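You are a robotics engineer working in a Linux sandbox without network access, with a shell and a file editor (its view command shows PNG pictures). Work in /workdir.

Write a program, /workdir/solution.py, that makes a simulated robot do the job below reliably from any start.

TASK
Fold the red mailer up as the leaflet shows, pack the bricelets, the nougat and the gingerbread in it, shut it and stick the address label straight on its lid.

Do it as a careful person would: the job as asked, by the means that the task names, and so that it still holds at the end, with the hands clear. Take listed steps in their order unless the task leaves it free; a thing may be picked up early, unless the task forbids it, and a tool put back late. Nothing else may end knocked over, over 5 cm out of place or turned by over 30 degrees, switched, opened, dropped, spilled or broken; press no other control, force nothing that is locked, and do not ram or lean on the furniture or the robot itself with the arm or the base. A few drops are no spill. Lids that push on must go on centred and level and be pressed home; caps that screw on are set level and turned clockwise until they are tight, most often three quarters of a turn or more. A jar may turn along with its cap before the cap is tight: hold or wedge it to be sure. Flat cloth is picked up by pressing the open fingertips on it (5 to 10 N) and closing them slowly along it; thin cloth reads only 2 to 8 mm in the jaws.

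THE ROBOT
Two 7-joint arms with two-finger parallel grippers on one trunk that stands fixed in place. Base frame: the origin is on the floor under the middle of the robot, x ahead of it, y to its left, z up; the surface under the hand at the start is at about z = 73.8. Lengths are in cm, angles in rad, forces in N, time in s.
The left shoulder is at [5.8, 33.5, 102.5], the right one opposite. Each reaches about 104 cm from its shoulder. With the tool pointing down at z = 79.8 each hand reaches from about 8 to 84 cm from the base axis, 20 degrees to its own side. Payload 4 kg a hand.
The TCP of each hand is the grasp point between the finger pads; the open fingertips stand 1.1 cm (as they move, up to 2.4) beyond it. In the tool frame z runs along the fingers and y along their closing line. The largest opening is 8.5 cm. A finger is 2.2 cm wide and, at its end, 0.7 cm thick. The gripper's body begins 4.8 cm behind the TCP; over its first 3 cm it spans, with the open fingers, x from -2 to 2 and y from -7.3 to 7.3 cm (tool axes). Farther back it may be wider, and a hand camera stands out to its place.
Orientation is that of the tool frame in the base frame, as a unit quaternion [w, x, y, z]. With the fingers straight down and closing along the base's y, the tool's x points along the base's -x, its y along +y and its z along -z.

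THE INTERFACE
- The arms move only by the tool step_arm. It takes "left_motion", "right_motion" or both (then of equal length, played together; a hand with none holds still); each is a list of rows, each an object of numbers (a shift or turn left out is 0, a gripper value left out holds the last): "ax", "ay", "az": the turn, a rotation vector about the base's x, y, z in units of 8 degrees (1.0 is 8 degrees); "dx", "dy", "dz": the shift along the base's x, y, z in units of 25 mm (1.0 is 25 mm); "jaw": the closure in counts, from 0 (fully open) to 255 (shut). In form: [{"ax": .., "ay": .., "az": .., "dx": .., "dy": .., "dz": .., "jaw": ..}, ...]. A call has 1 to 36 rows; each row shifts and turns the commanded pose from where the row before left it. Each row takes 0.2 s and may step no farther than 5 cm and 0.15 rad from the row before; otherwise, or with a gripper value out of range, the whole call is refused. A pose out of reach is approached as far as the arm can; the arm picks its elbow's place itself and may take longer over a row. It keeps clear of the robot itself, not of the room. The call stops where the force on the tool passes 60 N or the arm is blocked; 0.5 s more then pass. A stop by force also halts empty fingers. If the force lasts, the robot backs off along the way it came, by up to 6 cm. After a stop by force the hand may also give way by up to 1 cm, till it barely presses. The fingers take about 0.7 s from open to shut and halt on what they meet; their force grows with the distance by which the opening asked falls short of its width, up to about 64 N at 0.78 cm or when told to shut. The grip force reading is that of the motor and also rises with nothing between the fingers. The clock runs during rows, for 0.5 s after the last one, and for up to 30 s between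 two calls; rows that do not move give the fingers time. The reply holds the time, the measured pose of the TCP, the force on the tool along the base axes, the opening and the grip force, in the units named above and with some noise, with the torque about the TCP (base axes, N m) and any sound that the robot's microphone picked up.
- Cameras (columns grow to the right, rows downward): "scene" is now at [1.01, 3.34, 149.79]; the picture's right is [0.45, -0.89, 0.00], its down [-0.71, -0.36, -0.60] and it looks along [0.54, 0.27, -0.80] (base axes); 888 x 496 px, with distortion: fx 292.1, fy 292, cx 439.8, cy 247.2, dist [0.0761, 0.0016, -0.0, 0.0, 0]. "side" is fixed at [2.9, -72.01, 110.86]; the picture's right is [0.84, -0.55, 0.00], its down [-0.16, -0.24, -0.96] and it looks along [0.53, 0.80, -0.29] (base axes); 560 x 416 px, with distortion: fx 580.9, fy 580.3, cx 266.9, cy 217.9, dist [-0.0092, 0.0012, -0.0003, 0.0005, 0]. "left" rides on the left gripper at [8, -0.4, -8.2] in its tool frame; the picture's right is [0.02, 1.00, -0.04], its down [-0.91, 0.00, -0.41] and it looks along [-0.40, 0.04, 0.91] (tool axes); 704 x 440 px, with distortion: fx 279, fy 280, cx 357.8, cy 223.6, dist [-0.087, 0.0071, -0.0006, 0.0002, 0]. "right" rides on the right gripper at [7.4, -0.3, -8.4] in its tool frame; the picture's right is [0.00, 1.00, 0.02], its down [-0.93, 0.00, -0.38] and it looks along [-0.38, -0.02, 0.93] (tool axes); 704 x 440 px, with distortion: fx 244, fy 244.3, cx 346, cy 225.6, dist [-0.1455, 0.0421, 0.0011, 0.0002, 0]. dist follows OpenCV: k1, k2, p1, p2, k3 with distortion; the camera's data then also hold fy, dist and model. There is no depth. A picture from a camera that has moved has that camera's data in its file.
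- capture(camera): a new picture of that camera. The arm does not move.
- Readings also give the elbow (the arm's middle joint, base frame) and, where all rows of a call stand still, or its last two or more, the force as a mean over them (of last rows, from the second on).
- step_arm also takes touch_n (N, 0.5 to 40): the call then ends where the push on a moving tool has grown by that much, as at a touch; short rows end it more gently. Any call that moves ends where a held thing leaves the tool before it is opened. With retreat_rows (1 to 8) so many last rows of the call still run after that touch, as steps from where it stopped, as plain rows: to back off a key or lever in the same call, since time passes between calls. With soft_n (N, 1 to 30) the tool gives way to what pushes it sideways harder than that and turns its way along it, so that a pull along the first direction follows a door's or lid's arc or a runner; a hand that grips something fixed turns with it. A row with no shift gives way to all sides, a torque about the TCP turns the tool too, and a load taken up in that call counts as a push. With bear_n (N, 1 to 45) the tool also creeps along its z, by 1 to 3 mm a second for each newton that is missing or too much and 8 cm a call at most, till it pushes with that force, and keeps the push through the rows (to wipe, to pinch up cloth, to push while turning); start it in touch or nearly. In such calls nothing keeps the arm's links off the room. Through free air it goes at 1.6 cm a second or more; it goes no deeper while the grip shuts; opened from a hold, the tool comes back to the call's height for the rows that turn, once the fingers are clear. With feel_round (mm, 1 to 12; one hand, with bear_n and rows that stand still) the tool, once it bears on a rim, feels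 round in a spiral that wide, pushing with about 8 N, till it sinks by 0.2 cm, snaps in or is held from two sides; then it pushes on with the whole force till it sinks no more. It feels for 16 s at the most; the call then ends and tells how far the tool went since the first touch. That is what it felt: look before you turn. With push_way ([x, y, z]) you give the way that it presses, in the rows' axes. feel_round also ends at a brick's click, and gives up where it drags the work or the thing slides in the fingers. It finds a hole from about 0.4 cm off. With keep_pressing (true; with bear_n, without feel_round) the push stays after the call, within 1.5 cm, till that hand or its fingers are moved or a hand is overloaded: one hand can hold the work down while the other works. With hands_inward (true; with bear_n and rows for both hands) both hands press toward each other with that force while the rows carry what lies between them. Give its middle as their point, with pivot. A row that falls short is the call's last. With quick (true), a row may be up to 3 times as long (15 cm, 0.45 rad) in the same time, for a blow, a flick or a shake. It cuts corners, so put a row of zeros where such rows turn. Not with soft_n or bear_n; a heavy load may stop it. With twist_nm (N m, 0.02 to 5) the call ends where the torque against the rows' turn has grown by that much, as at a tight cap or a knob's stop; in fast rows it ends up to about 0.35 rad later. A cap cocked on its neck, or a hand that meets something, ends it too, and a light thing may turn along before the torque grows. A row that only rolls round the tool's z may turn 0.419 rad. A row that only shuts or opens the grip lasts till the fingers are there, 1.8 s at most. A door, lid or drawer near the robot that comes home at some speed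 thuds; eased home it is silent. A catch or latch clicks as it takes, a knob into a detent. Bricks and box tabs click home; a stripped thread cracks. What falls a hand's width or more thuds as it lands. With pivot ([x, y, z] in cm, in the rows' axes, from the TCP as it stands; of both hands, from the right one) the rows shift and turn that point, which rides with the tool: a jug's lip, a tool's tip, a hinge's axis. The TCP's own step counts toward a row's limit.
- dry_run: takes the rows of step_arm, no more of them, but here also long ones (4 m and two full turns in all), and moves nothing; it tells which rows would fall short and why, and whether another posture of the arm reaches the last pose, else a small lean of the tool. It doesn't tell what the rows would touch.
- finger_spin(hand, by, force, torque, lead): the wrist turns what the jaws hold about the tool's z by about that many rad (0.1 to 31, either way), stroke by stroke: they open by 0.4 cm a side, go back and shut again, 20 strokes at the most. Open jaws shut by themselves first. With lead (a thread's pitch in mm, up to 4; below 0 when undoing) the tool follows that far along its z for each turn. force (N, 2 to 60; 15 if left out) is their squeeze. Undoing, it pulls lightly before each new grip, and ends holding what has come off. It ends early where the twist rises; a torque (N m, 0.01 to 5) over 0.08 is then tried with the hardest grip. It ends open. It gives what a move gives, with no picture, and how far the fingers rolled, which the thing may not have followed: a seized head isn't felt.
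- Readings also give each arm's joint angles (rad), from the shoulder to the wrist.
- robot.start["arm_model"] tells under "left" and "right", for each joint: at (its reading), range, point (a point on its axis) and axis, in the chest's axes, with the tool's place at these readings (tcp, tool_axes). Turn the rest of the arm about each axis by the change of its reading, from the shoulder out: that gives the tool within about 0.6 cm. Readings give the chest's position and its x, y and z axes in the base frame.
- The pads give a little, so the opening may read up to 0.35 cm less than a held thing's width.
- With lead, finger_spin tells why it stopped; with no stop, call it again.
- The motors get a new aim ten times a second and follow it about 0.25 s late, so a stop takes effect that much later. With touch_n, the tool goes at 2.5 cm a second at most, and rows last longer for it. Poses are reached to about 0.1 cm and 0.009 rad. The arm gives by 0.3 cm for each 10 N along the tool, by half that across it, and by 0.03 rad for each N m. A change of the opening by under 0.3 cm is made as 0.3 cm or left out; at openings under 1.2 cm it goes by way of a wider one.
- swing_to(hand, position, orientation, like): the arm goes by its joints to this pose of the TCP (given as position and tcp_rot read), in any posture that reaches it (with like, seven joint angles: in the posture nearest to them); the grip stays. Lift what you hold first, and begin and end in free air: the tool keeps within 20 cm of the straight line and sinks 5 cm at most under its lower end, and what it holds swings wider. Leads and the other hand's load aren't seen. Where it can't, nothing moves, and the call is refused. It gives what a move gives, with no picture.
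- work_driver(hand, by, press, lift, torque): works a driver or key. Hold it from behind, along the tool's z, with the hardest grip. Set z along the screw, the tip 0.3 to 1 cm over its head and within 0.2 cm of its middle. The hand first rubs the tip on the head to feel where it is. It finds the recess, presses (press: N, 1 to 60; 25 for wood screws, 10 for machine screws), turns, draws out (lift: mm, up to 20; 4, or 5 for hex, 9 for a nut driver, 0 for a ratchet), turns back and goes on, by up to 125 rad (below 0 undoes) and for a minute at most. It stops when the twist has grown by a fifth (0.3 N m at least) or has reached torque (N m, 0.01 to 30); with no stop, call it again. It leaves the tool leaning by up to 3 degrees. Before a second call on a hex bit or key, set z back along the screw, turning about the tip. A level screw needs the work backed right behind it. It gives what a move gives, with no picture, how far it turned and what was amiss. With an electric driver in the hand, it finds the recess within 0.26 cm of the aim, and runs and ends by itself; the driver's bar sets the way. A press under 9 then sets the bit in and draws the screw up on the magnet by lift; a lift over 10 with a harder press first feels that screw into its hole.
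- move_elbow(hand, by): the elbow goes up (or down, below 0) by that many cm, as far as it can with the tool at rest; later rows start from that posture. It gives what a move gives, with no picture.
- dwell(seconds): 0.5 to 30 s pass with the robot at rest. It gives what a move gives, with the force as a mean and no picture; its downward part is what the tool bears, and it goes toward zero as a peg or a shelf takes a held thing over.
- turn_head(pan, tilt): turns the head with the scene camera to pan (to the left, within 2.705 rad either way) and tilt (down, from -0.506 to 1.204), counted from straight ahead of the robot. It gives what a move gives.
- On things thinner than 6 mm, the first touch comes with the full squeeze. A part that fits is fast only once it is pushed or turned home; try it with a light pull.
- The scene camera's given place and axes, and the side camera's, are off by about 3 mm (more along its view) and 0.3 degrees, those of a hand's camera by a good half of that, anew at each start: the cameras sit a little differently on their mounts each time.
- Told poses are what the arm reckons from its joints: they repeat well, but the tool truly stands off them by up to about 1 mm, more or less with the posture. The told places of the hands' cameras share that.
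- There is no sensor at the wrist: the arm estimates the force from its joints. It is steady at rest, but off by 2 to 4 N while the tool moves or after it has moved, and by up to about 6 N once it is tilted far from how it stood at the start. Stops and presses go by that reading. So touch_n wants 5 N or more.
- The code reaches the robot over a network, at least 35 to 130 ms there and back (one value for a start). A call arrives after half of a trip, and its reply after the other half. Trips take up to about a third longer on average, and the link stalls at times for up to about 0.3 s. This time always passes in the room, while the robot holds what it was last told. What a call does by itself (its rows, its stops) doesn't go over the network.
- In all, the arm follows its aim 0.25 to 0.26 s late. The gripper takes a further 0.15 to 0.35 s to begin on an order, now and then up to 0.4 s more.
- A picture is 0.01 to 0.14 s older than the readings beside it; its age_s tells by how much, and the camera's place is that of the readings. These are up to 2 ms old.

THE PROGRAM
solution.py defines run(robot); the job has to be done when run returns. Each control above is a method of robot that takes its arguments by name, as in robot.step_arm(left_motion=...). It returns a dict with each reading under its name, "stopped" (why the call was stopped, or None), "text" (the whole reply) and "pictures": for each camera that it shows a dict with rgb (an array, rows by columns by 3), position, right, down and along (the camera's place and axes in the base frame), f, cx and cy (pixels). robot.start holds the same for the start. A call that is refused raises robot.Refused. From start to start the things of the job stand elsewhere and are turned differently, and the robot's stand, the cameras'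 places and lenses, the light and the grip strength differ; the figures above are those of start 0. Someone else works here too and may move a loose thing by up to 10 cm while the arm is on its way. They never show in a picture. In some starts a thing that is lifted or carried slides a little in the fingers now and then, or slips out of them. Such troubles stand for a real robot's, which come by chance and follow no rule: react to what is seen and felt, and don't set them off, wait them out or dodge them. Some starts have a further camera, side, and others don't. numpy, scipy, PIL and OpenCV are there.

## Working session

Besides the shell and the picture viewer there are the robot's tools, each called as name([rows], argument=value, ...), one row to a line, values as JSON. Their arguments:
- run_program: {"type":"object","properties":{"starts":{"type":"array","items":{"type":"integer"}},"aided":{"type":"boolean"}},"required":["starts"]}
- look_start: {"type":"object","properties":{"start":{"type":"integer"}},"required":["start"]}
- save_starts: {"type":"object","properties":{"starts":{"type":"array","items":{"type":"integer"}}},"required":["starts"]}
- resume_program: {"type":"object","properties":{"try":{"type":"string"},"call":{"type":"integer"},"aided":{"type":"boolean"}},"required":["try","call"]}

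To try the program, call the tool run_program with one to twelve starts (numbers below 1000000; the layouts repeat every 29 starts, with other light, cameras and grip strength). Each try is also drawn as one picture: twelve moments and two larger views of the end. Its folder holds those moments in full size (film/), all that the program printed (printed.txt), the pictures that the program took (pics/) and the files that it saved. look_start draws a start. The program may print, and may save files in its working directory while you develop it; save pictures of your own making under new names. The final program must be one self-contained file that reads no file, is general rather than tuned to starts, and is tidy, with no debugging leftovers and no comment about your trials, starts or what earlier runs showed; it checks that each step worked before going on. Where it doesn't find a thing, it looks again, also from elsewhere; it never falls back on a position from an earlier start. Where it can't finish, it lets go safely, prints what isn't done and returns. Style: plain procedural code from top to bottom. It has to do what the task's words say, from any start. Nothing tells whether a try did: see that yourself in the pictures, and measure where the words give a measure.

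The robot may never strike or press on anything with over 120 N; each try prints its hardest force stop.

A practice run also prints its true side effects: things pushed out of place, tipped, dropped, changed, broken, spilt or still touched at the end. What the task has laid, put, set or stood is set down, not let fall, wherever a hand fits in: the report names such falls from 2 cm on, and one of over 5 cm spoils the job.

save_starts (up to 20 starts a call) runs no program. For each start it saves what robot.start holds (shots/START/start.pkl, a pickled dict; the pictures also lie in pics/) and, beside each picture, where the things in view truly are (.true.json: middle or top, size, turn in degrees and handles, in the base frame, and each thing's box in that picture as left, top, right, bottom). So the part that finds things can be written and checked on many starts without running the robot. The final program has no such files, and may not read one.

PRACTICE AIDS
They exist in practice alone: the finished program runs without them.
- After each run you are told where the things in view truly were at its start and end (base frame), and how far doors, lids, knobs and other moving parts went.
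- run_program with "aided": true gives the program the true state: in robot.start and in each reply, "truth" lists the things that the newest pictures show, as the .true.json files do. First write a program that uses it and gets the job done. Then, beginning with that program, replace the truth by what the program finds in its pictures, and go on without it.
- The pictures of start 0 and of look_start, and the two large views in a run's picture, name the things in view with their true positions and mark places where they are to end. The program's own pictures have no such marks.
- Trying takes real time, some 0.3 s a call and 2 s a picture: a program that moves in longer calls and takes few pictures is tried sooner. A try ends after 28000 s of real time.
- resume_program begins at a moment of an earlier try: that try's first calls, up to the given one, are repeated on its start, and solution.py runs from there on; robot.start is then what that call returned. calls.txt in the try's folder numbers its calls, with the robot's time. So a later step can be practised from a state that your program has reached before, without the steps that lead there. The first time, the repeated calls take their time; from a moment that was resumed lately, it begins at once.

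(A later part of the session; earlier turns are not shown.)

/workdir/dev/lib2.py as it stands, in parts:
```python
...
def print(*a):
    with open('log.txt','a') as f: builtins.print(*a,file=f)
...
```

run_program(starts=[19,20,21,22,23,24,25,26,27,28])

```text
start 19: the program ran to its end; ended at 845 s after 421 calls; force stops 0; side effects: none; picture: runs/078_start19/film.png
truly, at the start (base frame, cm): red mailer middle [40.0, -10.8, 74.3], turned -88.0 degrees; bricelets middle [36.8, -45.9, 75.0], turned 58.0 degrees; red mailer inside top [40.4, -10.8, 74.4], turned -88.0 degrees; nougat middle [48.3, -43.3, 75.0], turned -87.0 degrees; gingerbread middle [55.5, -46.3, 74.9], turned -86.0 degrees; address label middle [51.1, 29.3, 81.7], turned -96.0 degrees; red mailer left lid wing middle [58.4, 1.2, 74.3], turned to 0.0 degrees (shut 90.0, open 0.0); red mailer left back ear middle [48.8, 1.3, 74.3], turned to 0.0 degrees (shut 90.0, open 0.0); lantern crank middle [63.0, -82.3, 76.3], turned to 0.0 degrees (shut 0.0, open 360.0); red mailer left outer wall middle [39.5, 2.1, 74.3], turned to -0.0 degrees (shut 90.0, open 0.0); red mailer lid middle [58.8, -10.0, 74.3], turned to 0.0 degrees (shut 90.0, open 0.0); red mailer left wall top middle [39.3, 5.9, 74.3], turned to 0.0 degrees (shut 90.0, open 0.0); red mailer back wall middle [49.5, -10.4, 74.3], turned to -0.0 degrees (shut 90.0, open 0.0); red mailer left inner wall middle [39.2, 9.7, 74.3], turned to 0.0 degrees (shut 90.0, open 0.0); red mailer tuck flap middle [67.8, -9.7, 74.3], turned to -0.0 degrees (shut 90.0, open 0.0); red mailer right inner wall middle [40.9, -31.4, 74.3], turned to 0.0 degrees (shut 90.0, open 0.0)
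truly, at the end (base frame, cm): red mailer middle [54.4, -6.5, 74.3], turned -91.0 degrees; bricelets middle [54.8, -6.8, 75.2], turned 91.0 degrees; red mailer inside top [54.8, -6.5, 74.4], turned -91.0 degrees; nougat middle [53.9, -6.9, 76.9], turned 90.0 degrees; gingerbread middle [53.7, -6.9, 78.4], turned 90.0 degrees; address label middle [54.8, -8.6, 81.4], turned -90.0 degrees; red mailer left wall top middle [54.5, 2.6, 81.5], turned to 87.4 degrees (shut 90.0, open 0.0); red mailer left front ear middle [51.3, 2.6, 77.8], turned to 89.5 degrees (shut 90.0, open 0.0); red mailer left lid wing middle [54.6, 1.6, 78.6], turned to 96.8 degrees (shut 90.0, open 0.0); red mailer left outer wall middle [54.5, 2.8, 77.9], turned to 89.7 degrees (shut 90.0, open 0.0); red mailer left inner wall middle [54.5, 2.3, 78.0], turned to 92.5 degrees (shut 90.0, open 0.0); red mailer left back ear middle [57.7, 2.5, 77.7], turned to 89.5 degrees (shut 90.0, open 0.0); red mailer lid middle [54.5, -6.5, 81.3], turned to 91.5 degrees (shut 90.0, open 0.0); red mailer front wall middle [48.6, -6.5, 77.9], turned to 89.4 degrees (shut 90.0, open 0.0); red mailer tuck flap middle [48.8, -6.5, 77.8], turned to 88.1 degrees (shut 90.0, open 0.0); red mailer back wall middle [60.3, -6.6, 77.9], turned to 90.6 degrees (shut 90.0, open 0.0)
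truly, parts that move: red mailer left lid wing turns from 90 (shut) to 0 (open) degrees: 0 at the start, 0 to 167.5 on the way, 96.8 at the end; red mailer left back ear turns from 90 (shut) to 0 (open) degrees: 0 at the start, -38.2 to 167.6 on the way, 89.5 at the end; lantern crank turns from 0 (shut) to 360 (open) degrees: 0 at the start, 0 to 0 on the way, 0 at the end; red mailer left outer wall turns from 90 (shut) to 0 (open) degrees: -0 at the start, -4.2 to 90.3 on the way, 89.7 at the end; red mailer lid turns from 90 (shut) to 0 (open) degrees: 0 at the start, -13.7 to 91.5 on the way, 91.5 at the end; red mailer left wall top turns from 90 (shut) to 0 (open) degrees: 0 at the start, 0 to 103.1 on the way, 87.4 at the end; red mailer back wall turns from 90 (shut) to 0 (open) degrees: -0 at the start, -0 to 155.3 on the way, 90.6 at the end; red mailer left inner wall turns from 90 (shut) to 0 (open) degrees: 0 at the start, 0 to 107.2 on the way, 92.5 at the end
The mailer is folded, packed, shut and labelled.

start 20: the program ran to its end; ended at 930 s after 495 calls; force stops 0; side effects: none; picture: runs/078_start20/film.png
truly, at the start (base frame, cm): red mailer middle [43.3, 2.4, 74.7], turned -72.0 degrees; bricelets middle [40.9, -38.2, 75.5], turned 44.0 degrees; red mailer inside top [43.7, 2.5, 74.8], turned -72.0 degrees; nougat middle [52.4, -36.1, 75.4], turned 83.0 degrees; gingerbread middle [61.0, -37.9, 75.4], turned 103.0 degrees; address label middle [49.3, 28.1, 82.1], turned -51.0 degrees; red mailer back wall middle [52.4, 5.3, 74.7], turned to -0.0 degrees (shut 90.0, open 0.0); red mailer lid middle [61.2, 8.1, 74.7], turned to 0.0 degrees (shut 90.0, open 0.0); red mailer left back ear middle [48.6, 16.4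, 74.7], turned to 0.0 degrees (shut 90.0, open 0.0); red mailer right inner wall middle [49.6, -17.2, 74.7], turned to 0.0 degrees (shut 90.0, open 0.0); red mailer left lid wing middle [57.9, 18.9, 74.7], turned to 0.0 degrees (shut 90.0, open 0.0); red mailer right back ear middle [55.7, -5.9, 74.7], turned to 0.0 degrees (shut 90.0, open 0.0); red mailer right lid wing middle [64.7, -2.6, 74.7], turned to 0.0 degrees (shut 90.0, open 0.0); red mailer right wall top middle [48.4, -13.6, 74.7], turned to 0.0 degrees (shut 90.0, open 0.0); red mailer tuck flap middle [69.8, 10.9, 74.7], turned to -0.0 degrees (shut 90.0, open 0.0); red mailer left outer wall middle [39.4, 14.8, 74.7], turned to -0.0 degrees (shut 90.0, open 0.0)
truly, at the end (base frame, cm): red mailer middle [54.2, -8.1, 74.7], turned -90.0 degrees; bricelets middle [55.0, -8.0, 75.7], turned 90.0 degrees; red mailer inside top [54.6, -8.1, 74.8], turned -90.0 degrees; nougat middle [54.3, -8.0, 77.3], turned 89.0 degrees; gingerbread middle [54.1, -8.1, 78.9], turned -90.0 degrees; address label middle [54.4, -9.7, 81.8], turned -91.0 degrees; red mailer left wall top middle [54.2, 1.1, 81.9], turned to 88.8 degrees (shut 90.0, open 0.0); red mailer left lid wing middle [54.3, 0.1, 79.0], turned to 97.2 degrees (shut 90.0, open 0.0); red mailer left outer wall middle [54.2, 1.3, 78.3], turned to 89.6 degrees (shut 90.0, open 0.0); red mailer left front ear middle [51.0, 1.0, 78.2], turned to 89.5 degrees (shut 90.0, open 0.0); red mailer left inner wall middle [54.2, 0.8, 78.4], turned to 90.6 degrees (shut 90.0, open 0.0); red mailer left back ear middle [57.4, 1.0, 78.1], turned to 89.5 degrees (shut 90.0, open 0.0); red mailer lid middle [54.2, -8.1, 81.7], turned to 91.4 degrees (shut 90.0,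 open 0.0); red mailer front wall middle [48.3, -8.1, 78.3], turned to 89.4 degrees (shut 90.0, open 0.0); red mailer tuck flap middle [48.5, -8.1, 78.2], turned to 88.2 degrees (shut 90.0, open 0.0); red mailer back wall middle [60.0, -8.1, 78.3], turned to 90.6 degrees (shut 90.0, open 0.0)
truly, parts that move: red mailer back wall turns from 90 (shut) to 0 (open) degrees: -0 at the start, -0 to 155.8 on the way, 90.6 at the end; red mailer lid turns from 90 (shut) to 0 (open) degrees: 0 at the start, -13.5 to 91.5 on the way, 91.4 at the end; red mailer left back ear turns from 90 (shut) to 0 (open) degrees: 0 at the start, -40.2 to 166.7 on the way, 89.5 at the end; red mailer right inner wall turns from 90 (shut) to 0 (open) degrees: 0 at the start, 0 to 106 on the way, 91.5 at the end; red mailer left lid wing turns from 90 (shut) to 0 (open) degrees: 0 at the start, 0 to 169.7 on the way, 97.2 at the end; red mailer right back ear turns from 90 (shut) to 0 (open) degrees: 0 at the start, -40.2 to 162.5 on the way, 89.5 at the end; red mailer right lid wing turns from 90 (shut) to 0 (open) degrees: 0 at the start, 0 to 170.3 on the way, 97.1 at the end; red mailer right wall top turns from 90 (shut) to 0 (open) degrees: 0 at the start, -0.1 to 103.8 on the way, 88.7 at the end
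The mailer is folded, packed, shut and labelled.

start 21: the program ran to its end; ended at 928 s after 500 calls; force stops 0; side effects: none; picture: runs/078_start21/film.png
truly, at the start (base frame, cm): red mailer middle [60.2, 0.4, 74.6], turned -63.0 degrees; bricelets middle [55.6, -24.5, 75.4], turned 159.0 degrees; red mailer inside top [60.5, 0.6, 74.7], turned -63.0 degrees; nougat middle [66.4, -32.4, 75.3], turned -79.0 degrees; gingerbread middle [74.6, -21.6, 75.4], turned -85.0 degrees; address label middle [64.6, 42.1, 82.0], turned -106.0 degrees; red mailer left wall top middle [52.6, 15.4, 74.6], turned to -0.0 degrees (shut 90.0, open 0.0); red mailer left inner wall middle [50.9, 18.7, 74.6], turned to -0.0 degrees (shut 90.0, open 0.0); red mailer left outer wall middle [54.3, 11.9, 74.6], turned to 0.0 degrees (shut 90.0, open 0.0); red mailer left front ear middle [46.6, 6.6, 74.6], turned to -0.0 degrees (shut 90.0, open 0.0); red mailer left back ear middle [63.1, 15.0, 74.6], turned to -0.0 degrees (shut 90.0, open 0.0); red mailer right front ear middle [57.2, -14.3, 74.6], turned to 0.0 degrees (shut 90.0, open 0.0); red mailer left lid wing middle [71.9, 18.9, 74.6], turned to 0.0 degrees (shut 90.0, open 0.0); red mailer front wall middle [51.8, -3.9, 74.6], turned to 0.0 degrees (shut 90.0, open 0.0); red mailer back wall middle [68.6, 4.7, 74.6], turned to 0.0 degrees (shut 90.0, open 0.0); red mailer right inner wall middle [69.4, -17.9, 74.6], turned to -0.1 degrees (shut 90.0, open 0.0)
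truly, at the end (base frame, cm): red mailer middle [55.3, 2.2, 74.6], turned -90.0 degrees; bricelets middle [55.9, 2.2, 75.6], turned -89.0 degrees; red mailer inside top [55.7, 2.2, 74.7], turned -90.0 degrees; nougat middle [55.3, 2.2, 77.2], turned 90.0 degrees; gingerbread middle [55.2, 2.2, 78.8], turned 90.0 degrees; address label middle [55.6, 0.2, 81.7], turned -91.0 degrees; red mailer left wall top middle [55.3, 11.3, 81.8], turned to 89.2 degrees (shut 90.0, open 0.0); red mailer left front ear middle [52.1, 11.3, 78.1], turned to 89.5 degrees (shut 90.0, open 0.0); red mailer left lid wing middle [55.4, 10.3, 78.9], turned to 98.2 degrees (shut 90.0, open 0.0); red mailer left outer wall middle [55.3, 11.5, 78.2], turned to 89.7 degrees (shut 90.0, open 0.0); red mailer left inner wall middle [55.3, 11.1, 78.3], turned to 91.0 degrees (shut 90.0, open 0.0); red mailer lid middle [55.3, 2.2, 81.6], turned to 91.5 degrees (shut 90.0, open 0.0); red mailer left back ear middle [58.5, 11.3, 78.0], turned to 89.5 degrees (shut 90.0, open 0.0); red mailer front wall middle [49.4, 2.2, 78.2], turned to 89.4 degrees (shut 90.0, open 0.0); red mailer tuck flap middle [49.6, 2.2, 78.1], turned to 88.2 degrees (shut 90.0, open 0.0); red mailer back wall middle [61.1, 2.2, 78.2], turned to 90.6 degrees (shut 90.0, open 0.0)
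truly, parts that move: red mailer left wall top turns from 90 (shut) to 0 (open) degrees: -0 at the start, -0 to 102.5 on the way, 89.2 at the end; red mailer left inner wall turns from 90 (shut) to 0 (open) degrees: -0 at the start, -0 to 105.7 on the way, 91 at the end; red mailer left outer wall turns from 90 (shut) to 0 (open) degrees: 0 at the start, -4.1 to 90.3 on the way, 89.7 at the end; red mailer left front ear turns from 90 (shut) to 0 (open) degrees: -0 at the start, -0 to 158.8 on the way, 89.5 at the end; red mailer left back ear turns from 90 (shut) to 0 (open) degrees: -0 at the start, -39.1 to 168.7 on the way, 89.5 at the end; red mailer right front ear turns from 90 (shut) to 0 (open) degrees: 0 at the start, 0 to 163.5 on the way, 89.5 at the end; red mailer left lid wing turns from 90 (shut) to 0 (open) degrees: 0 at the start, 0 to 171.5 on the way, 98.2 at the end; red mailer front wall turns from 90 (shut) to 0 (open) degrees: 0 at the start, -35.4 to 130.3 on the way, 89.4 at the end
The mailer is folded, packed, shut and labelled.

start 22: the program ran to its end; ended at 807 s after 421 calls; force stops 0; side effects: none; picture: runs/078_start22/film.png
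truly, at the start (base frame, cm): red mailer middle [49.5, 5.3, 74.1], turned -97.0 degrees; bricelets middle [38.7, -28.7, 74.8], turned -10.0 degrees; red mailer inside top [49.9, 5.2, 74.2], turned -97.0 degrees; nougat middle [48.6, -32.6, 74.8], turned -103.0 degrees; gingerbread middle [60.9, -27.7, 74.8], turned -148.0 degrees; address label middle [58.9, 38.6, 81.5], turned -74.0 degrees; red mailer left outer wall middle [51.0, 18.1, 74.1], turned to -0.0 degrees (shut 90.0, open 0.0); red mailer left back ear middle [60.1, 15.8, 74.1], turned to 0.0 degrees (shut 90.0, open 0.0); red mailer left wall top middle [51.4, 21.9, 74.1], turned to 0.0 degrees (shut 90.0, open 0.0); red mailer back wall middle [58.9, 4.2, 74.1], turned to -0.0 degrees (shut 90.0, open 0.0); red mailer left front ear middle [41.6, 18.0, 74.1], turned to -0.0 degrees (shut 90.0, open 0.0); red mailer left inner wall middle [51.9, 25.7, 74.1], turned to 0.0 degrees (shut 90.0, open 0.0); red mailer right inner wall middle [47.1, -15.1, 74.1], turned to 0.0 degrees (shut 90.0, open 0.0); red mailer front wall middle [40.1, 6.4, 74.1], turned to 0.0 degrees (shut 90.0, open 0.0); red mailer left lid wing middle [69.5, 14.3, 74.1], turned to 0.0 degrees (shut 90.0, open 0.0); red mailer right wall top middle [47.5, -11.4, 74.1], turned to 0.0 degrees (shut 90.0, open 0.0)
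truly, at the end (base frame, cm): red mailer middle [54.7, 3.1, 74.1], turned -91.0 degrees; bricelets middle [55.3, 3.2, 75.0], turned 88.0 degrees; red mailer inside top [55.1, 3.1, 74.2], turned -91.0 degrees; nougat middle [54.7, 3.3, 76.7], turned -92.0 degrees; gingerbread middle [54.5, 3.3, 78.3], turned -92.0 degrees; address label middle [54.6, 1.1, 81.2], turned -91.0 degrees; red mailer left wall top middle [54.9, 12.3, 81.3], turned to 88.7 degrees (shut 90.0, open 0.0); red mailer left front ear middle [51.6, 12.3, 77.6], turned to 89.5 degrees (shut 90.0, open 0.0); red mailer left lid wing middle [54.9, 11.2, 78.4], turned to 98.8 degrees (shut 90.0, open 0.0); red mailer left outer wall middle [54.9, 12.5, 77.7], turned to 89.7 degrees (shut 90.0, open 0.0); red mailer left inner wall middle [54.9, 12.0, 77.8], turned to 91.5 degrees (shut 90.0, open 0.0); red mailer left back ear middle [58.1, 12.2, 77.5], turned to 89.5 degrees (shut 90.0, open 0.0); red mailer lid middle [54.7, 3.1, 81.1], turned to 91.4 degrees (shut 90.0, open 0.0); red mailer front wall middle [48.8, 3.3, 77.7], turned to 89.4 degrees (shut 90.0, open 0.0); red mailer tuck flap middle [49.0, 3.3, 77.6], turned to 88.2 degrees (shut 90.0, open 0.0); red mailer back wall middle [60.5, 3.0, 77.7], turned to 90.6 degrees (shut 90.0, open 0.0)
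truly, parts that move: red mailer left outer wall turns from 90 (shut) to 0 (open) degrees: -0 at the start, -0.5 to 90.3 on the way, 89.7 at the end; red mailer left back ear turns from 90 (shut) to 0 (open) degrees: 0 at the start, -37.2 to 161.4 on the way, 89.5 at the end; red mailer left wall top turns from 90 (shut) to 0 (open) degrees: 0 at the start, -0.1 to 104 on the way, 88.7 at the end; red mailer back wall turns from 90 (shut) to 0 (open) degrees: -0 at the start, -0.1 to 154.9 on the way, 90.6 at the end; red mailer left front ear turns from 90 (shut) to 0 (open) degrees: -0 at the start, -0 to 162.5 on the way, 89.5 at the end; red mailer left inner wall turns from 90 (shut) to 0 (open) degrees: 0 at the start, 0 to 107.3 on the way, 91.5 at the end; red mailer right inner wall turns from 90 (shut) to 0 (open) degrees: 0 at the start, -0.2 to 105.3 on the way, 91 at the end; red mailer front wall turns from 90 (shut) to 0 (open) degrees: 0 at the start, -36.7 to 128.3 on the way, 89.4 at the end
The mailer is folded, packed, shut and labelled.

start 23: the program ran to its end; ended at 889 s after 459 calls; force stops 0; side effects: none; picture: runs/078_start23/film.png
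truly, at the start (base frame, cm): red mailer middle [56.0, -1.4, 74.7], turned -105.0 degrees; bricelets middle [49.2, -34.8, 75.5], turned -102.0 degrees; red mailer inside top [56.4, -1.5, 74.8], turned -105.0 degrees; nougat middle [62.1, -32.2, 75.4], turned -82.0 degrees; gingerbread middle [70.5, -29.0, 75.4], turned -77.0 degrees; address label middle [53.6, 35.5, 82.1], turned -73.0 degrees; red mailer right inner wall middle [50.6, -21.2, 74.7], turned to 0.0 degrees (shut 90.0, open 0.0); red mailer right wall top middle [51.6, -17.6, 74.7], turned to 0.0 degrees (shut 90.0, open 0.0); red mailer right outer wall middle [52.6, -13.9, 74.7], turned to -0.0 degrees (shut 90.0, open 0.0); red mailer left front ear middle [50.1, 12.3, 74.7], turned to -0.0 degrees (shut 90.0, open 0.0); red mailer right front ear middle [43.9, -10.2, 74.7], turned to -0.0 degrees (shut 90.0, open 0.0); red mailer right back ear middle [61.9, -15.2, 74.7], turned to 0.0 degrees (shut 90.0, open 0.0); red mailer front wall middle [46.9, 1.1, 74.7], turned to 0.0 degrees (shut 90.0, open 0.0); red mailer left outer wall middle [59.4, 11.1, 74.7], turned to -0.0 degrees (shut 90.0, open 0.0); red mailer left wall top middle [60.4, 14.8, 74.7], turned to 0.0 degrees (shut 90.0, open 0.0); red mailer left inner wall middle [61.4, 18.4, 74.7], turned to 0.0 degrees (shut 90.0, open 0.0)
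truly, at the end (base frame, cm): red mailer middle [54.3, -0.4, 74.7], turned -90.0 degrees; bricelets middle [54.9, -0.3, 75.7], turned -90.0 degrees; red mailer inside top [54.7, -0.4, 74.8], turned -90.0 degrees; nougat middle [54.5, -0.4, 77.3], turned 90.0 degrees; gingerbread middle [54.2, -0.3, 78.8], turned 90.0 degrees; address label middle [54.3, -2.3, 81.8], turned -90.0 degrees; red mailer left wall top middle [54.3, 8.7, 81.9], turned to 88.5 degrees (shut 90.0, open 0.0); red mailer left front ear middle [51.1, 8.7, 78.2], turned to 89.5 degrees (shut 90.0, open 0.0); red mailer left lid wing middle [54.4, 7.7, 79.0], turned to 98.0 degrees (shut 90.0, open 0.0); red mailer left outer wall middle [54.3, 8.9, 78.3], turned to 89.6 degrees (shut 90.0, open 0.0); red mailer left inner wall middle [54.3, 8.4, 78.4], turned to 90.9 degrees (shut 90.0, open 0.0); red mailer left back ear middle [57.5, 8.7, 78.1], turned to 89.5 degrees (shut 90.0, open 0.0); red mailer lid middle [54.3, -0.4, 81.7], turned to 91.5 degrees (shut 90.0, open 0.0); red mailer front wall middle [48.4, -0.4, 78.3], turned to 89.4 degrees (shut 90.0, open 0.0); red mailer tuck flap middle [48.6, -0.4, 78.2], turned to 88.2 degrees (shut 90.0, open 0.0); red mailer back wall middle [60.1, -0.5, 78.3], turned to 90.6 degrees (shut 90.0, open 0.0)
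truly, parts that move: red mailer right inner wall turns from 90 (shut) to 0 (open) degrees: 0 at the start, 0 to 101.8 on the way, 91.2 at the end; red mailer right wall top turns from 90 (shut) to 0 (open) degrees: 0 at the start, -0.2 to 103.7 on the way, 89 at the end; red mailer right outer wall turns from 90 (shut) to 0 (open) degrees: -0 at the start, -0.5 to 90.3 on the way, 89.7 at the end; red mailer left front ear turns from 90 (shut) to 0 (open) degrees: -0 at the start, -0 to 160 on the way, 89.5 at the end; red mailer right front ear turns from 90 (shut) to 0 (open) degrees: -0 at the start, -0 to 163.1 on the way, 89.5 at the end; red mailer right back ear turns from 90 (shut) to 0 (open) degrees: 0 at the start, -43.5 to 160 on the way, 89.5 at the end; red mailer front wall turns from 90 (shut) to 0 (open) degrees: 0 at the start, -38.2 to 128.1 on the way, 89.4 at the end; red mailer left outer wall turns from 90 (shut) to 0 (open) degrees: -0 at the start, -3.7 to 90.2 on the way, 89.6 at the end
The mailer is folded, packed, shut and labelled.

start 24: the program ran to its end; ended at 977 s after 501 calls; force stops 0; side effects: none; picture: runs/078_start24/film.png
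truly, at the start (base frame, cm): red mailer middle [44.2, -14.5, 73.5], turned -68.0 degrees; bricelets middle [33.9, -43.9, 74.3], turned -88.0 degrees; red mailer inside top [44.6, -14.3, 73.6], turned -68.0 degrees; nougat middle [44.7, -46.4, 74.3], turned -103.0 degrees; gingerbread middle [55.4, -42.5, 74.3], turned -156.0 degrees; address label middle [56.3, 28.6, 81.0], turned -121.0 degrees; red mailer left wall top middle [38.0, 1.1, 73.5], turned to 0.0 degrees (shut 90.0, open 0.0); red mailer left outer wall middle [39.4, -2.4, 73.5], turned to -0.0 degrees (shut 90.0, open 0.0); red mailer left inner wall middle [36.6, 4.6, 73.5], turned to 0.0 degrees (shut 90.0, open 0.0); red mailer left front ear middle [31.2, -7.0, 73.5], turned to -0.0 degrees (shut 90.0, open 0.0); red mailer left back ear middle [48.5, -0.2, 73.5], turned to 0.0 degrees (shut 90.0, open 0.0); red mailer front wall middle [35.5, -18.0, 73.5], turned to 0.0 degrees (shut 90.0, open 0.0); red mailer back wall middle [53.0, -11.0, 73.5], turned to -0.0 degrees (shut 90.0, open 0.0); red mailer left lid wing middle [57.6, 3.0, 73.5], turned to 0.0 degrees (shut 90.0, open 0.0); red mailer right inner wall middle [51.8, -33.6, 73.5], turned to 0.0 degrees (shut 90.0, open 0.0); red mailer right front ear middle [39.9, -28.8, 73.5], turned to -0.0 degrees (shut 90.0, open 0.0)
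truly, at the end (base frame, cm): red mailer middle [52.5, -10.8, 73.5], turned -88.0 degrees; bricelets middle [53.2, -10.8, 74.5], turned 91.0 degrees; red mailer inside top [52.9, -10.8, 73.6], turned -88.0 degrees; nougat middle [52.3, -10.8, 76.2], turned -87.0 degrees; gingerbread middle [52.1, -10.6, 77.9], turned -88.0 degrees; address label middle [52.6, -12.5, 80.7], turned -88.0 degrees; red mailer left wall top middle [52.1, -1.6, 80.8], turned to 88.6 degrees (shut 90.0, open 0.0); red mailer left front ear middle [48.9, -1.8, 77.0], turned to 89.5 degrees (shut 90.0, open 0.0); red mailer left lid wing middle [52.2, -2.6, 77.8], turned to 97.4 degrees (shut 90.0, open 0.0); red mailer left outer wall middle [52.1, -1.4, 77.2], turned to 89.6 degrees (shut 90.0, open 0.0); red mailer left inner wall middle [52.1, -1.9, 77.2], turned to 90.9 degrees (shut 90.0, open 0.0); red mailer lid middle [52.5, -10.8, 80.5], turned to 91.4 degrees (shut 90.0, open 0.0); red mailer left back ear middle [55.3, -1.5, 77.0], turned to 89.5 degrees (shut 90.0, open 0.0); red mailer front wall middle [46.6, -11.0, 77.1], turned to 89.4 degrees (shut 90.0, open 0.0); red mailer tuck flap middle [46.8, -11.0, 77.0], turned to 88.2 degrees (shut 90.0, open 0.0); red mailer back wall middle [58.3, -10.5, 77.2], turned to 90.6 degrees (shut 90.0, open 0.0)
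truly, parts that move: red mailer left wall top turns from 90 (shut) to 0 (open) degrees: 0 at the start, -0.2 to 101.7 on the way, 88.6 at the end; red mailer left outer wall turns from 90 (shut) to 0 (open) degrees: -0 at the start, -3 to 90.3 on the way, 89.6 at the end; red mailer left inner wall turns from 90 (shut) to 0 (open) degrees: 0 at the start, -0.2 to 105.6 on the way, 90.9 at the end; red mailer left front ear turns from 90 (shut) to 0 (open) degrees: -0 at the start, -0 to 160.2 on the way, 89.5 at the end; red mailer left back ear turns from 90 (shut) to 0 (open) degrees: 0 at the start, -40.4 to 168.8 on the way, 89.5 at the end; red mailer front wall turns from 90 (shut) to 0 (open) degrees: 0 at the start, -36.6 to 128.8 on the way, 89.4 at the end; red mailer back wall turns from 90 (shut) to 0 (open) degrees: -0 at the start, -0 to 155.7 on the way, 90.6 at the end; red mailer left lid wing turns from 90 (shut) to 0 (open) degrees: 0 at the start, 0 to 170.5 on the way, 97.4 at the end
The mailer is folded, packed, shut and labelled.

start 25: the program ran to its end; ended at 933 s after 514 calls; force stops 0; side effects: none; picture: runs/078_start25/film.png
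truly, at the start (base frame, cm): red mailer middle [47.4, 2.2, 74.9], turned -103.0 degrees; bricelets middle [43.2, -28.2, 75.6], turned 117.0 degrees; red mailer inside top [47.8, 2.1, 75.0], turned -103.0 degrees; nougat middle [51.1, -28.8, 75.6], turned -73.0 degrees; gingerbread middle [62.0, -25.4, 75.6], turned -114.0 degrees; address label middle [53.6, 40.3, 82.3], turned -82.0 degrees; red mailer right inner wall middle [42.8, -17.8, 74.9], turned to 0.0 degrees (shut 90.0, open 0.0); red mailer left outer wall middle [50.4, 14.8, 74.9], turned to -0.0 degrees (shut 90.0, open 0.0); red mailer left wall top middle [51.2, 18.5, 74.9], turned to 0.0 degrees (shut 90.0, open 0.0); red mailer left inner wall middle [52.1, 22.2, 74.9], turned to 0.0 degrees (shut 90.0, open 0.0); red mailer right wall top middle [43.7, -14.2, 74.9], turned to 0.0 degrees (shut 90.0, open 0.0); red mailer left back ear middle [59.1, 11.5, 74.9], turned to 0.0 degrees (shut 90.0, open 0.0); red mailer left front ear middle [41.0, 15.7, 74.9], turned to -0.0 degrees (shut 90.0, open 0.0); red mailer right back ear middle [53.9, -11.3, 74.9], turned to 0.0 degrees (shut 90.0, open 0.0); red mailer right outer wall middle [44.5, -10.4, 74.9], turned to -0.0 degrees (shut 90.0, open 0.0); red mailer back wall middle [56.7, 0.1, 74.9], turned to -0.0 degrees (shut 90.0, open 0.0)
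truly, at the end (base frame, cm): red mailer middle [53.2, 4.5, 74.9], turned -90.0 degrees; bricelets middle [53.8, 4.7, 75.8], turned -90.0 degrees; red mailer inside top [53.6, 4.5, 75.0], turned -90.0 degrees; nougat middle [53.2, 4.7, 77.4], turned 90.0 degrees; gingerbread middle [52.9, 4.6, 79.0], turned -90.0 degrees; address label middle [53.2, 2.4, 82.0], turned -91.0 degrees; red mailer left wall top middle [53.1, 13.6, 82.1], turned to 88.4 degrees (shut 90.0, open 0.0); red mailer left lid wing middle [53.2, 12.6, 79.2], turned to 98.6 degrees (shut 90.0, open 0.0); red mailer left front ear middle [49.8, 13.6, 78.4], turned to 89.5 degrees (shut 90.0, open 0.0); red mailer left outer wall middle [53.1, 13.8, 78.5], turned to 89.7 degrees (shut 90.0, open 0.0); red mailer left inner wall middle [53.1, 13.4, 78.6], turned to 91.8 degrees (shut 90.0, open 0.0); red mailer left back ear middle [56.3, 13.6, 78.3], turned to 89.5 degrees (shut 90.0, open 0.0); red mailer lid middle [53.2, 4.5, 81.9], turned to 91.4 degrees (shut 90.0, open 0.0); red mailer front wall middle [47.3, 4.4, 78.5], turned to 89.4 degrees (shut 90.0, open 0.0); red mailer tuck flap middle [47.5, 4.4, 78.4], turned to 88.3 degrees (shut 90.0, open 0.0); red mailer back wall middle [59.0, 4.5, 78.5], turned to 90.7 degrees (shut 90.0, open 0.0)
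truly, parts that move: red mailer right inner wall turns from 90 (shut) to 0 (open) degrees: 0 at the start, 0 to 106.9 on the way, 90.7 at the end; red mailer left outer wall turns from 90 (shut) to 0 (open) degrees: -0 at the start, -1.2 to 90.3 on the way, 89.7 at the end; red mailer left wall top turns from 90 (shut) to 0 (open) degrees: 0 at the start, -0.1 to 100.4 on the way, 88.4 at the end; red mailer left inner wall turns from 90 (shut) to 0 (open) degrees: 0 at the start, 0 to 108.2 on the way, 91.8 at the end; red mailer right wall top turns from 90 (shut) to 0 (open) degrees: 0 at the start, 0 to 100.6 on the way, 88.7 at the end; red mailer left back ear turns from 90 (shut) to 0 (open) degrees: 0 at the start, -41.2 to 161.8 on the way, 89.5 at the end; red mailer left front ear turns from 90 (shut) to 0 (open) degrees: -0 at the start, -0 to 160.9 on the way, 89.5 at the end; red mailer right back ear turns from 90 (shut) to 0 (open) degrees: 0 at the start, -41.3 to 166.4 on the way, 89.5 at the end
The mailer is folded, packed, shut and labelled.

start 26: the program ran to its end; ended at 922 s after 499 calls; force stops 0; side effects: none; picture: runs/078_start26/film.png
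truly, at the start (base frame, cm): red mailer middle [56.5, 10.0, 73.8], turned -97.0 degrees; bricelets middle [53.1, -21.5, 74.5], turned 46.0 degrees; red mailer inside top [56.9, 9.9, 73.9], turned -97.0 degrees; nougat middle [64.3, -18.1, 74.5], turned -98.0 degrees; gingerbread middle [75.7, -19.0, 74.5], turned 53.0 degrees; address label middle [57.6, 54.7, 81.2], turned -103.0 degrees; red mailer left front ear middle [48.7, 22.7, 73.8], turned to -0.0 degrees (shut 90.0, open 0.0); red mailer left outer wall middle [58.1, 22.8, 73.8], turned to -0.0 degrees (shut 90.0, open 0.0); red mailer left wall top middle [58.6, 26.6, 73.8], turned to 0.0 degrees (shut 90.0, open 0.0); red mailer left inner wall middle [59.0, 30.4, 73.8], turned to 0.0 degrees (shut 90.0, open 0.0); red mailer front wall middle [47.2, 11.1, 73.8], turned to 0.0 degrees (shut 90.0, open 0.0); red mailer right inner wall middle [54.0, -10.5, 73.8], turned to 0.0 degrees (shut 90.0, open 0.0); red mailer right wall top middle [54.5, -6.7, 73.8], turned to 0.0 degrees (shut 90.0, open 0.0); red mailer left back ear middle [67.2, 20.4, 73.8], turned to 0.0 degrees (shut 90.0, open 0.0); red mailer right outer wall middle [54.9, -2.9, 73.8], turned to -0.0 degrees (shut 90.0, open 0.0); red mailer right front ear middle [45.9, -0.5, 73.8], turned to -0.0 degrees (shut 90.0, open 0.0)
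truly, at the end (base frame, cm): red mailer middle [53.4, 7.1, 73.8], turned -92.0 degrees; bricelets middle [54.1, 7.0, 74.7], turned 89.0 degrees; red mailer inside top [53.8, 7.1, 73.9], turned -92.0 degrees; nougat middle [53.5, 6.9, 76.4], turned -92.0 degrees; gingerbread middle [53.3, 7.1, 78.1], turned 88.0 degrees; address label middle [53.2, 5.0, 80.9], turned -94.0 degrees; red mailer left wall top middle [53.7, 16.3, 81.0], turned to 88.9 degrees (shut 90.0, open 0.0); red mailer left front ear middle [50.4, 16.4, 77.2], turned to 89.5 degrees (shut 90.0, open 0.0); red mailer left lid wing middle [53.7, 15.3, 78.0], turned to 96.6 degrees (shut 90.0, open 0.0); red mailer left outer wall middle [53.7, 16.5, 77.4], turned to 89.7 degrees (shut 90.0, open 0.0); red mailer left inner wall middle [53.7, 16.0, 77.4], turned to 91.1 degrees (shut 90.0, open 0.0); red mailer lid middle [53.4, 7.1, 80.8], turned to 91.3 degrees (shut 90.0, open 0.0); red mailer left back ear middle [56.9, 16.1, 77.2], turned to 89.5 degrees (shut 90.0, open 0.0); red mailer front wall middle [47.5, 7.4, 77.3], turned to 89.4 degrees (shut 90.0, open 0.0); red mailer tuck flap middle [47.7, 7.3, 77.3], turned to 88.4 degrees (shut 90.0, open 0.0); red mailer back wall middle [59.2, 6.9, 77.4], turned to 90.8 degrees (shut 90.0, open 0.0)
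truly, parts that move: red mailer left front ear turns from 90 (shut) to 0 (open) degrees: -0 at the start, -0 to 159.3 on the way, 89.5 at the end; red mailer left outer wall turns from 90 (shut) to 0 (open) degrees: -0 at the start, -4.2 to 90.3 on the way, 89.7 at the end; red mailer left wall top turns from 90 (shut) to 0 (open) degrees: 0 at the start, 0 to 103.5 on the way, 88.9 at the end; red mailer left inner wall turns from 90 (shut) to 0 (open) degrees: 0 at the start, 0 to 92.1 on the way, 91.1 at the end; red mailer front wall turns from 90 (shut) to 0 (open) degrees: 0 at the start, -35.9 to 126 on the way, 89.4 at the end; red mailer right inner wall turns from 90 (shut) to 0 (open) degrees: 0 at the start, 0 to 104.1 on the way, 91.3 at the end; red mailer right wall top turns from 90 (shut) to 0 (open) degrees: 0 at the start, -0.2 to 103.9 on the way, 88.1 at the end; red mailer left back ear turns from 90 (shut) to 0 (open) degrees: 0 at the start, -39.2 to 166.7 on the way, 89.5 at the end
The mailer is folded, packed, shut and labelled.

start 27: the program ran to its end; ended at 894 s after 484 calls; force stops 0; side effects: none; picture: runs/078_start27/film.png
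truly, at the start (base frame, cm): red mailer middle [48.9, -10.1, 74.7], turned -102.0 degrees; bricelets middle [43.9, -34.2, 75.6], turned 22.0 degrees; red mailer inside top [49.3, -10.1, 74.8], turned -102.0 degrees; nougat middle [55.5, -37.8, 75.4], turned -82.0 degrees; gingerbread middle [67.7, -29.3, 75.6], turned 61.0 degrees; address label middle [52.5, 33.6, 82.1], turned -112.0 degrees; red mailer left front ear middle [42.3, 3.4, 74.7], turned to -0.0 degrees (shut 90.0, open 0.0); red mailer left inner wall middle [53.3, 10.0, 74.7], turned to -0.0 degrees (shut 90.0, open 0.0); red mailer left wall top middle [52.5, 6.3, 74.7], turned to -0.0 degrees (shut 90.0, open 0.0); red mailer left outer wall middle [51.6, 2.6, 74.7], turned to 0.0 degrees (shut 90.0, open 0.0); red mailer right inner wall middle [44.5, -30.1, 74.7], turned to -0.0 degrees (shut 90.0, open 0.0); red mailer front wall middle [39.7, -8.0, 74.7], turned to 0.0 degrees (shut 90.0, open 0.0); red mailer left back ear middle [60.5, -0.6, 74.7], turned to -0.0 degrees (shut 90.0, open 0.0); label feeder middle [56.0, 32.2, 78.3], turned -112.0 degrees; red mailer right wall top middle [45.3, -26.5, 74.7], turned to -0.0 degrees (shut 90.0, open 0.0); red mailer right outer wall middle [46.1, -22.7, 74.7], turned to 0.0 degrees (shut 90.0, open 0.0)
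truly, at the end (base frame, cm): red mailer middle [54.2, -5.3, 74.7], turned -92.0 degrees; bricelets middle [54.9, -5.1, 75.6], turned 87.0 degrees; red mailer inside top [54.6, -5.3, 74.8], turned -92.0 degrees; nougat middle [54.2, -5.2, 77.3], turned 87.0 degrees; gingerbread middle [54.0, -5.2, 78.9], turned 87.0 degrees; address label middle [54.4, -7.3, 81.8], turned -92.0 degrees; red mailer left wall top middle [54.6, 3.8, 81.9], turned to 88.9 degrees (shut 90.0, open 0.0); red mailer left front ear middle [51.3, 4.0, 78.1], turned to 89.5 degrees (shut 90.0, open 0.0); red mailer left lid wing middle [54.6, 2.9, 78.9], turned to 97.2 degrees (shut 90.0, open 0.0); red mailer left outer wall middle [54.6, 4.1, 78.3], turned to 89.6 degrees (shut 90.0, open 0.0); red mailer left inner wall middle [54.5, 3.6, 78.3], turned to 90.5 degrees (shut 90.0, open 0.0); red mailer left back ear middle [57.7, 3.7, 78.1], turned to 89.5 degrees (shut 90.0, open 0.0); red mailer lid middle [54.2, -5.3, 81.7], turned to 91.5 degrees (shut 90.0, open 0.0); red mailer front wall middle [48.3, -5.0, 78.2], turned to 89.4 degrees (shut 90.0, open 0.0); red mailer tuck flap middle [48.5, -5.1, 78.1], turned to 88.1 degrees (shut 90.0, open 0.0); red mailer back wall middle [60.0, -5.5, 78.3], turned to 90.6 degrees (shut 90.0, open 0.0)
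truly, parts that move: red mailer left front ear turns from 90 (shut) to 0 (open) degrees: -0 at the start, -0.1 to 161.9 on the way, 89.5 at the end; red mailer left inner wall turns from 90 (shut) to 0 (open) degrees: -0 at the start, -0 to 106.7 on the way, 90.5 at the end; red mailer left wall top turns from 90 (shut) to 0 (open) degrees: -0 at the start, -0 to 102.1 on the way, 88.9 at the end; red mailer left outer wall turns from 90 (shut) to 0 (open) degrees: 0 at the start, -4.4 to 90.3 on the way, 89.6 at the end; red mailer right inner wall turns from 90 (shut) to 0 (open) degrees: -0 at the start, -0 to 104.3 on the way, 91.1 at the end; red mailer front wall turns from 90 (shut) to 0 (open) degrees: 0 at the start, -35.6 to 128.6 on the way, 89.4 at the end; red mailer left back ear turns from 90 (shut) to 0 (open) degrees: -0 at the start, -42.9 to 166.9 on the way, 89.5 at the end; red mailer right wall top turns from 90 (shut) to 0 (open) degrees: -0 at the start, -0.2 to 103.5 on the way, 89.1 at the end
The mailer is folded, packed, shut and labelled.

start 28: the program ran to its end; ended at 743 s after 394 calls; force stops 0; side effects: none; picture: runs/078_start28/film.png
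truly, at the start (base frame, cm): red mailer middle [43.0, 4.1, 74.5], turned -105.0 degrees; bricelets middle [32.6, -33.0, 75.2], turned -43.0 degrees; red mailer inside top [43.4, 4.0, 74.6], turned -105.0 degrees; nougat middle [44.2, -34.3, 75.2], turned -115.0 degrees; gingerbread middle [54.0, -33.7, 75.2], turned 74.0 degrees; address label middle [55.0, 38.8, 81.9], turned -113.0 degrees; red mailer left back ear middle [55.0, 12.9, 74.5], turned to 0.0 degrees (shut 90.0, open 0.0); red mailer left outer wall middle [46.4, 16.6, 74.5], turned to -0.0 degrees (shut 90.0, open 0.0); red mailer left wall top middle [47.4, 20.3, 74.5], turned to 0.0 degrees (shut 90.0, open 0.0); red mailer left inner wall middle [48.4, 23.9, 74.5], turned to 0.0 degrees (shut 90.0, open 0.0); red mailer back wall middle [52.1, 1.6, 74.5], turned to -0.0 degrees (shut 90.0, open 0.0); red mailer left lid wing middle [64.1, 9.9, 74.5], turned to 0.0 degrees (shut 90.0, open 0.0); red mailer left front ear middle [37.1, 17.8, 74.5], turned to -0.0 degrees (shut 90.0, open 0.0); red mailer lid middle [61.1, -0.9, 74.5], turned to 0.0 degrees (shut 90.0, open 0.0); red mailer front wall middle [33.9, 6.6, 74.5], turned to 0.0 degrees (shut 90.0, open 0.0); red mailer right inner wall middle [37.5, -15.7, 74.5], turned to 0.0 degrees (shut 90.0, open 0.0)
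truly, at the end (base frame, cm): red mailer middle [53.8, -0.4, 74.5], turned -90.0 degrees; bricelets middle [54.5, -0.2, 75.4], turned 88.0 degrees; red mailer inside top [54.2, -0.4, 74.6], turned -90.0 degrees; nougat middle [53.7, -0.2, 77.1], turned -91.0 degrees; gingerbread middle [53.4, -0.2, 78.8], turned 89.0 degrees; address label middle [54.0, -2.4, 81.6], turned -90.0 degrees; red mailer left wall top middle [53.9, 8.7, 81.7], turned to 88.6 degrees (shut 90.0, open 0.0); red mailer left front ear middle [50.6, 8.7, 78.0], turned to 89.5 degrees (shut 90.0, open 0.0); red mailer left lid wing middle [53.9, 7.8, 78.8], turned to 97.3 degrees (shut 90.0, open 0.0); red mailer left outer wall middle [53.9, 9.0, 78.1], turned to 89.6 degrees (shut 90.0, open 0.0); red mailer left inner wall middle [53.9, 8.4, 78.2], turned to 90.8 degrees (shut 90.0, open 0.0); red mailer lid middle [53.9, -0.4, 81.5], turned to 91.5 degrees (shut 90.0, open 0.0); red mailer left back ear middle [57.1, 8.7, 77.9], turned to 89.5 degrees (shut 90.0, open 0.0); red mailer front wall middle [48.0, -0.4, 78.1], turned to 89.4 degrees (shut 90.0, open 0.0); red mailer tuck flap middle [48.2, -0.4, 78.0], turned to 88.2 degrees (shut 90.0, open 0.0); red mailer back wall middle [59.7, -0.4, 78.1], turned to 90.6 degrees (shut 90.0, open 0.0)
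truly, parts that move: red mailer left back ear turns from 90 (shut) to 0 (open) degrees: 0 at the start, -38.2 to 157.2 on the way, 89.5 at the end; red mailer left outer wall turns from 90 (shut) to 0 (open) degrees: -0 at the start, -0.1 to 90.3 on the way, 89.6 at the end; red mailer left wall top turns from 90 (shut) to 0 (open) degrees: 0 at the start, -0.2 to 100.8 on the way, 88.6 at the end; red mailer left inner wall turns from 90 (shut) to 0 (open) degrees: 0 at the start, 0 to 107 on the way, 90.8 at the end; red mailer back wall turns from 90 (shut) to 0 (open) degrees: -0 at the start, -0 to 155.1 on the way, 90.6 at the end; red mailer left lid wing turns from 90 (shut) to 0 (open) degrees: 0 at the start, 0 to 169.2 on the way, 97.3 at the end; red mailer left front ear turns from 90 (shut) to 0 (open) degrees: -0 at the start, -0 to 164.7 on the way, 89.5 at the end; red mailer lid turns from 90 (shut) to 0 (open) degrees: 0 at the start, -14.1 to 91.5 on the way, 91.5 at the end
The mailer is folded, packed, shut and labelled.
```

```bash
cd /workdir; ls runs/078_start19 runs/078_start19/film; for s in 19 20 21 22 23 24 25 26 27 28; do cat runs/078_start$s/printed.txt; done | sort | uniq -c; head -5 runs/078_start19/calls.txt; python3 -c "
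from PIL import Image
print(Image.open('runs/078_start19/film.png').size)"
```

```text
runs/078_start19:
calls.txt
film
film.png
pics
printed.txt
solution.py

runs/078_start19/film:
00_0s.png
01_54s.png
02_83s.png
03_155s.png
04_284s.png
05_379s.png
06_447s.png
07_569s.png
08_680s.png
09_775s.png
10_822s.png
11_845s.png
     10 The mailer is folded, packed, shut and labelled.
1 1.1 s turn_head
2 4.6 s swing_to
3 19.7 s swing_to
4 19.8 s capture
5 21.9 s step_arm
(1280, 1000)
```

View /workdir/runs/078_start19/film.png

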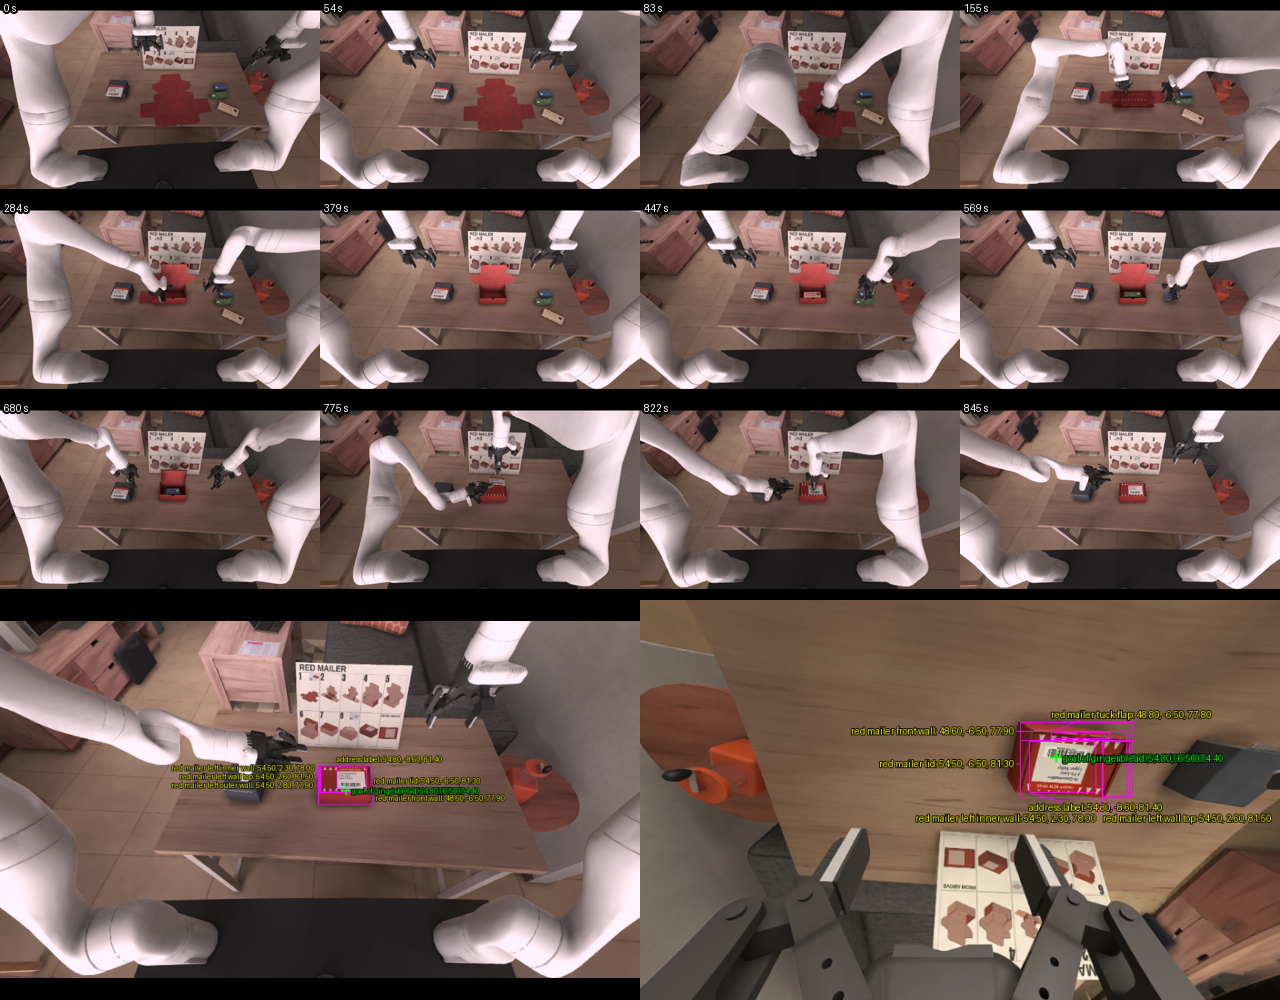

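```bash
cd /workdir && ls runs/078_start19/pics | tail -6 && python3 - <<'E'
from PIL import Image, ImageDraw
import glob
W,H=400,300
sh=Image.new('RGB',(W*4,H*3))
for i,s in enumerate(range(19,29)):
    f=sorted(glob.glob(f'runs/078_start{s}/pics/*_right.png'))[-1]
    im=Image.open(f).convert('RGB').crop((190,40,510,280)).resize((W,H),Image.LANCZOS)
    ImageDraw.Draw(im).text((4,4),f'{s} {f.split("/")[-1]}',fill='yellow')
    sh.paste(im,(i%4*W,i//4*H))
sh.save('v/end078.png')
W,H=320,250
sh=Image.new('RGB',(W*5,H*4))
for i,s in enumerate(range(19,29)):
    im=Image.open(f'runs/078_start{s}/film.png').convert('RGB')
    f=sorted(glob.glob(f'runs/078_start{s}/film/*.png'))[-1]
    a=Image.open(f).convert('RGB')
    sh.paste(a.crop((280,30,640,311)).resize((W,H),Image.LANCZOS),(i%5*W,i//5*2*H))
    sh.paste(im.crop((800,620,1280,995)).resize((W,H),Image.LANCZOS),(i%5*W,(i//5*2+1)*H))
sh.save('v/end078b.png')
E
```

```text
448_scene.json
448_scene.png
449_scene.json
449_scene.png
450_right.json
450_right.png
```

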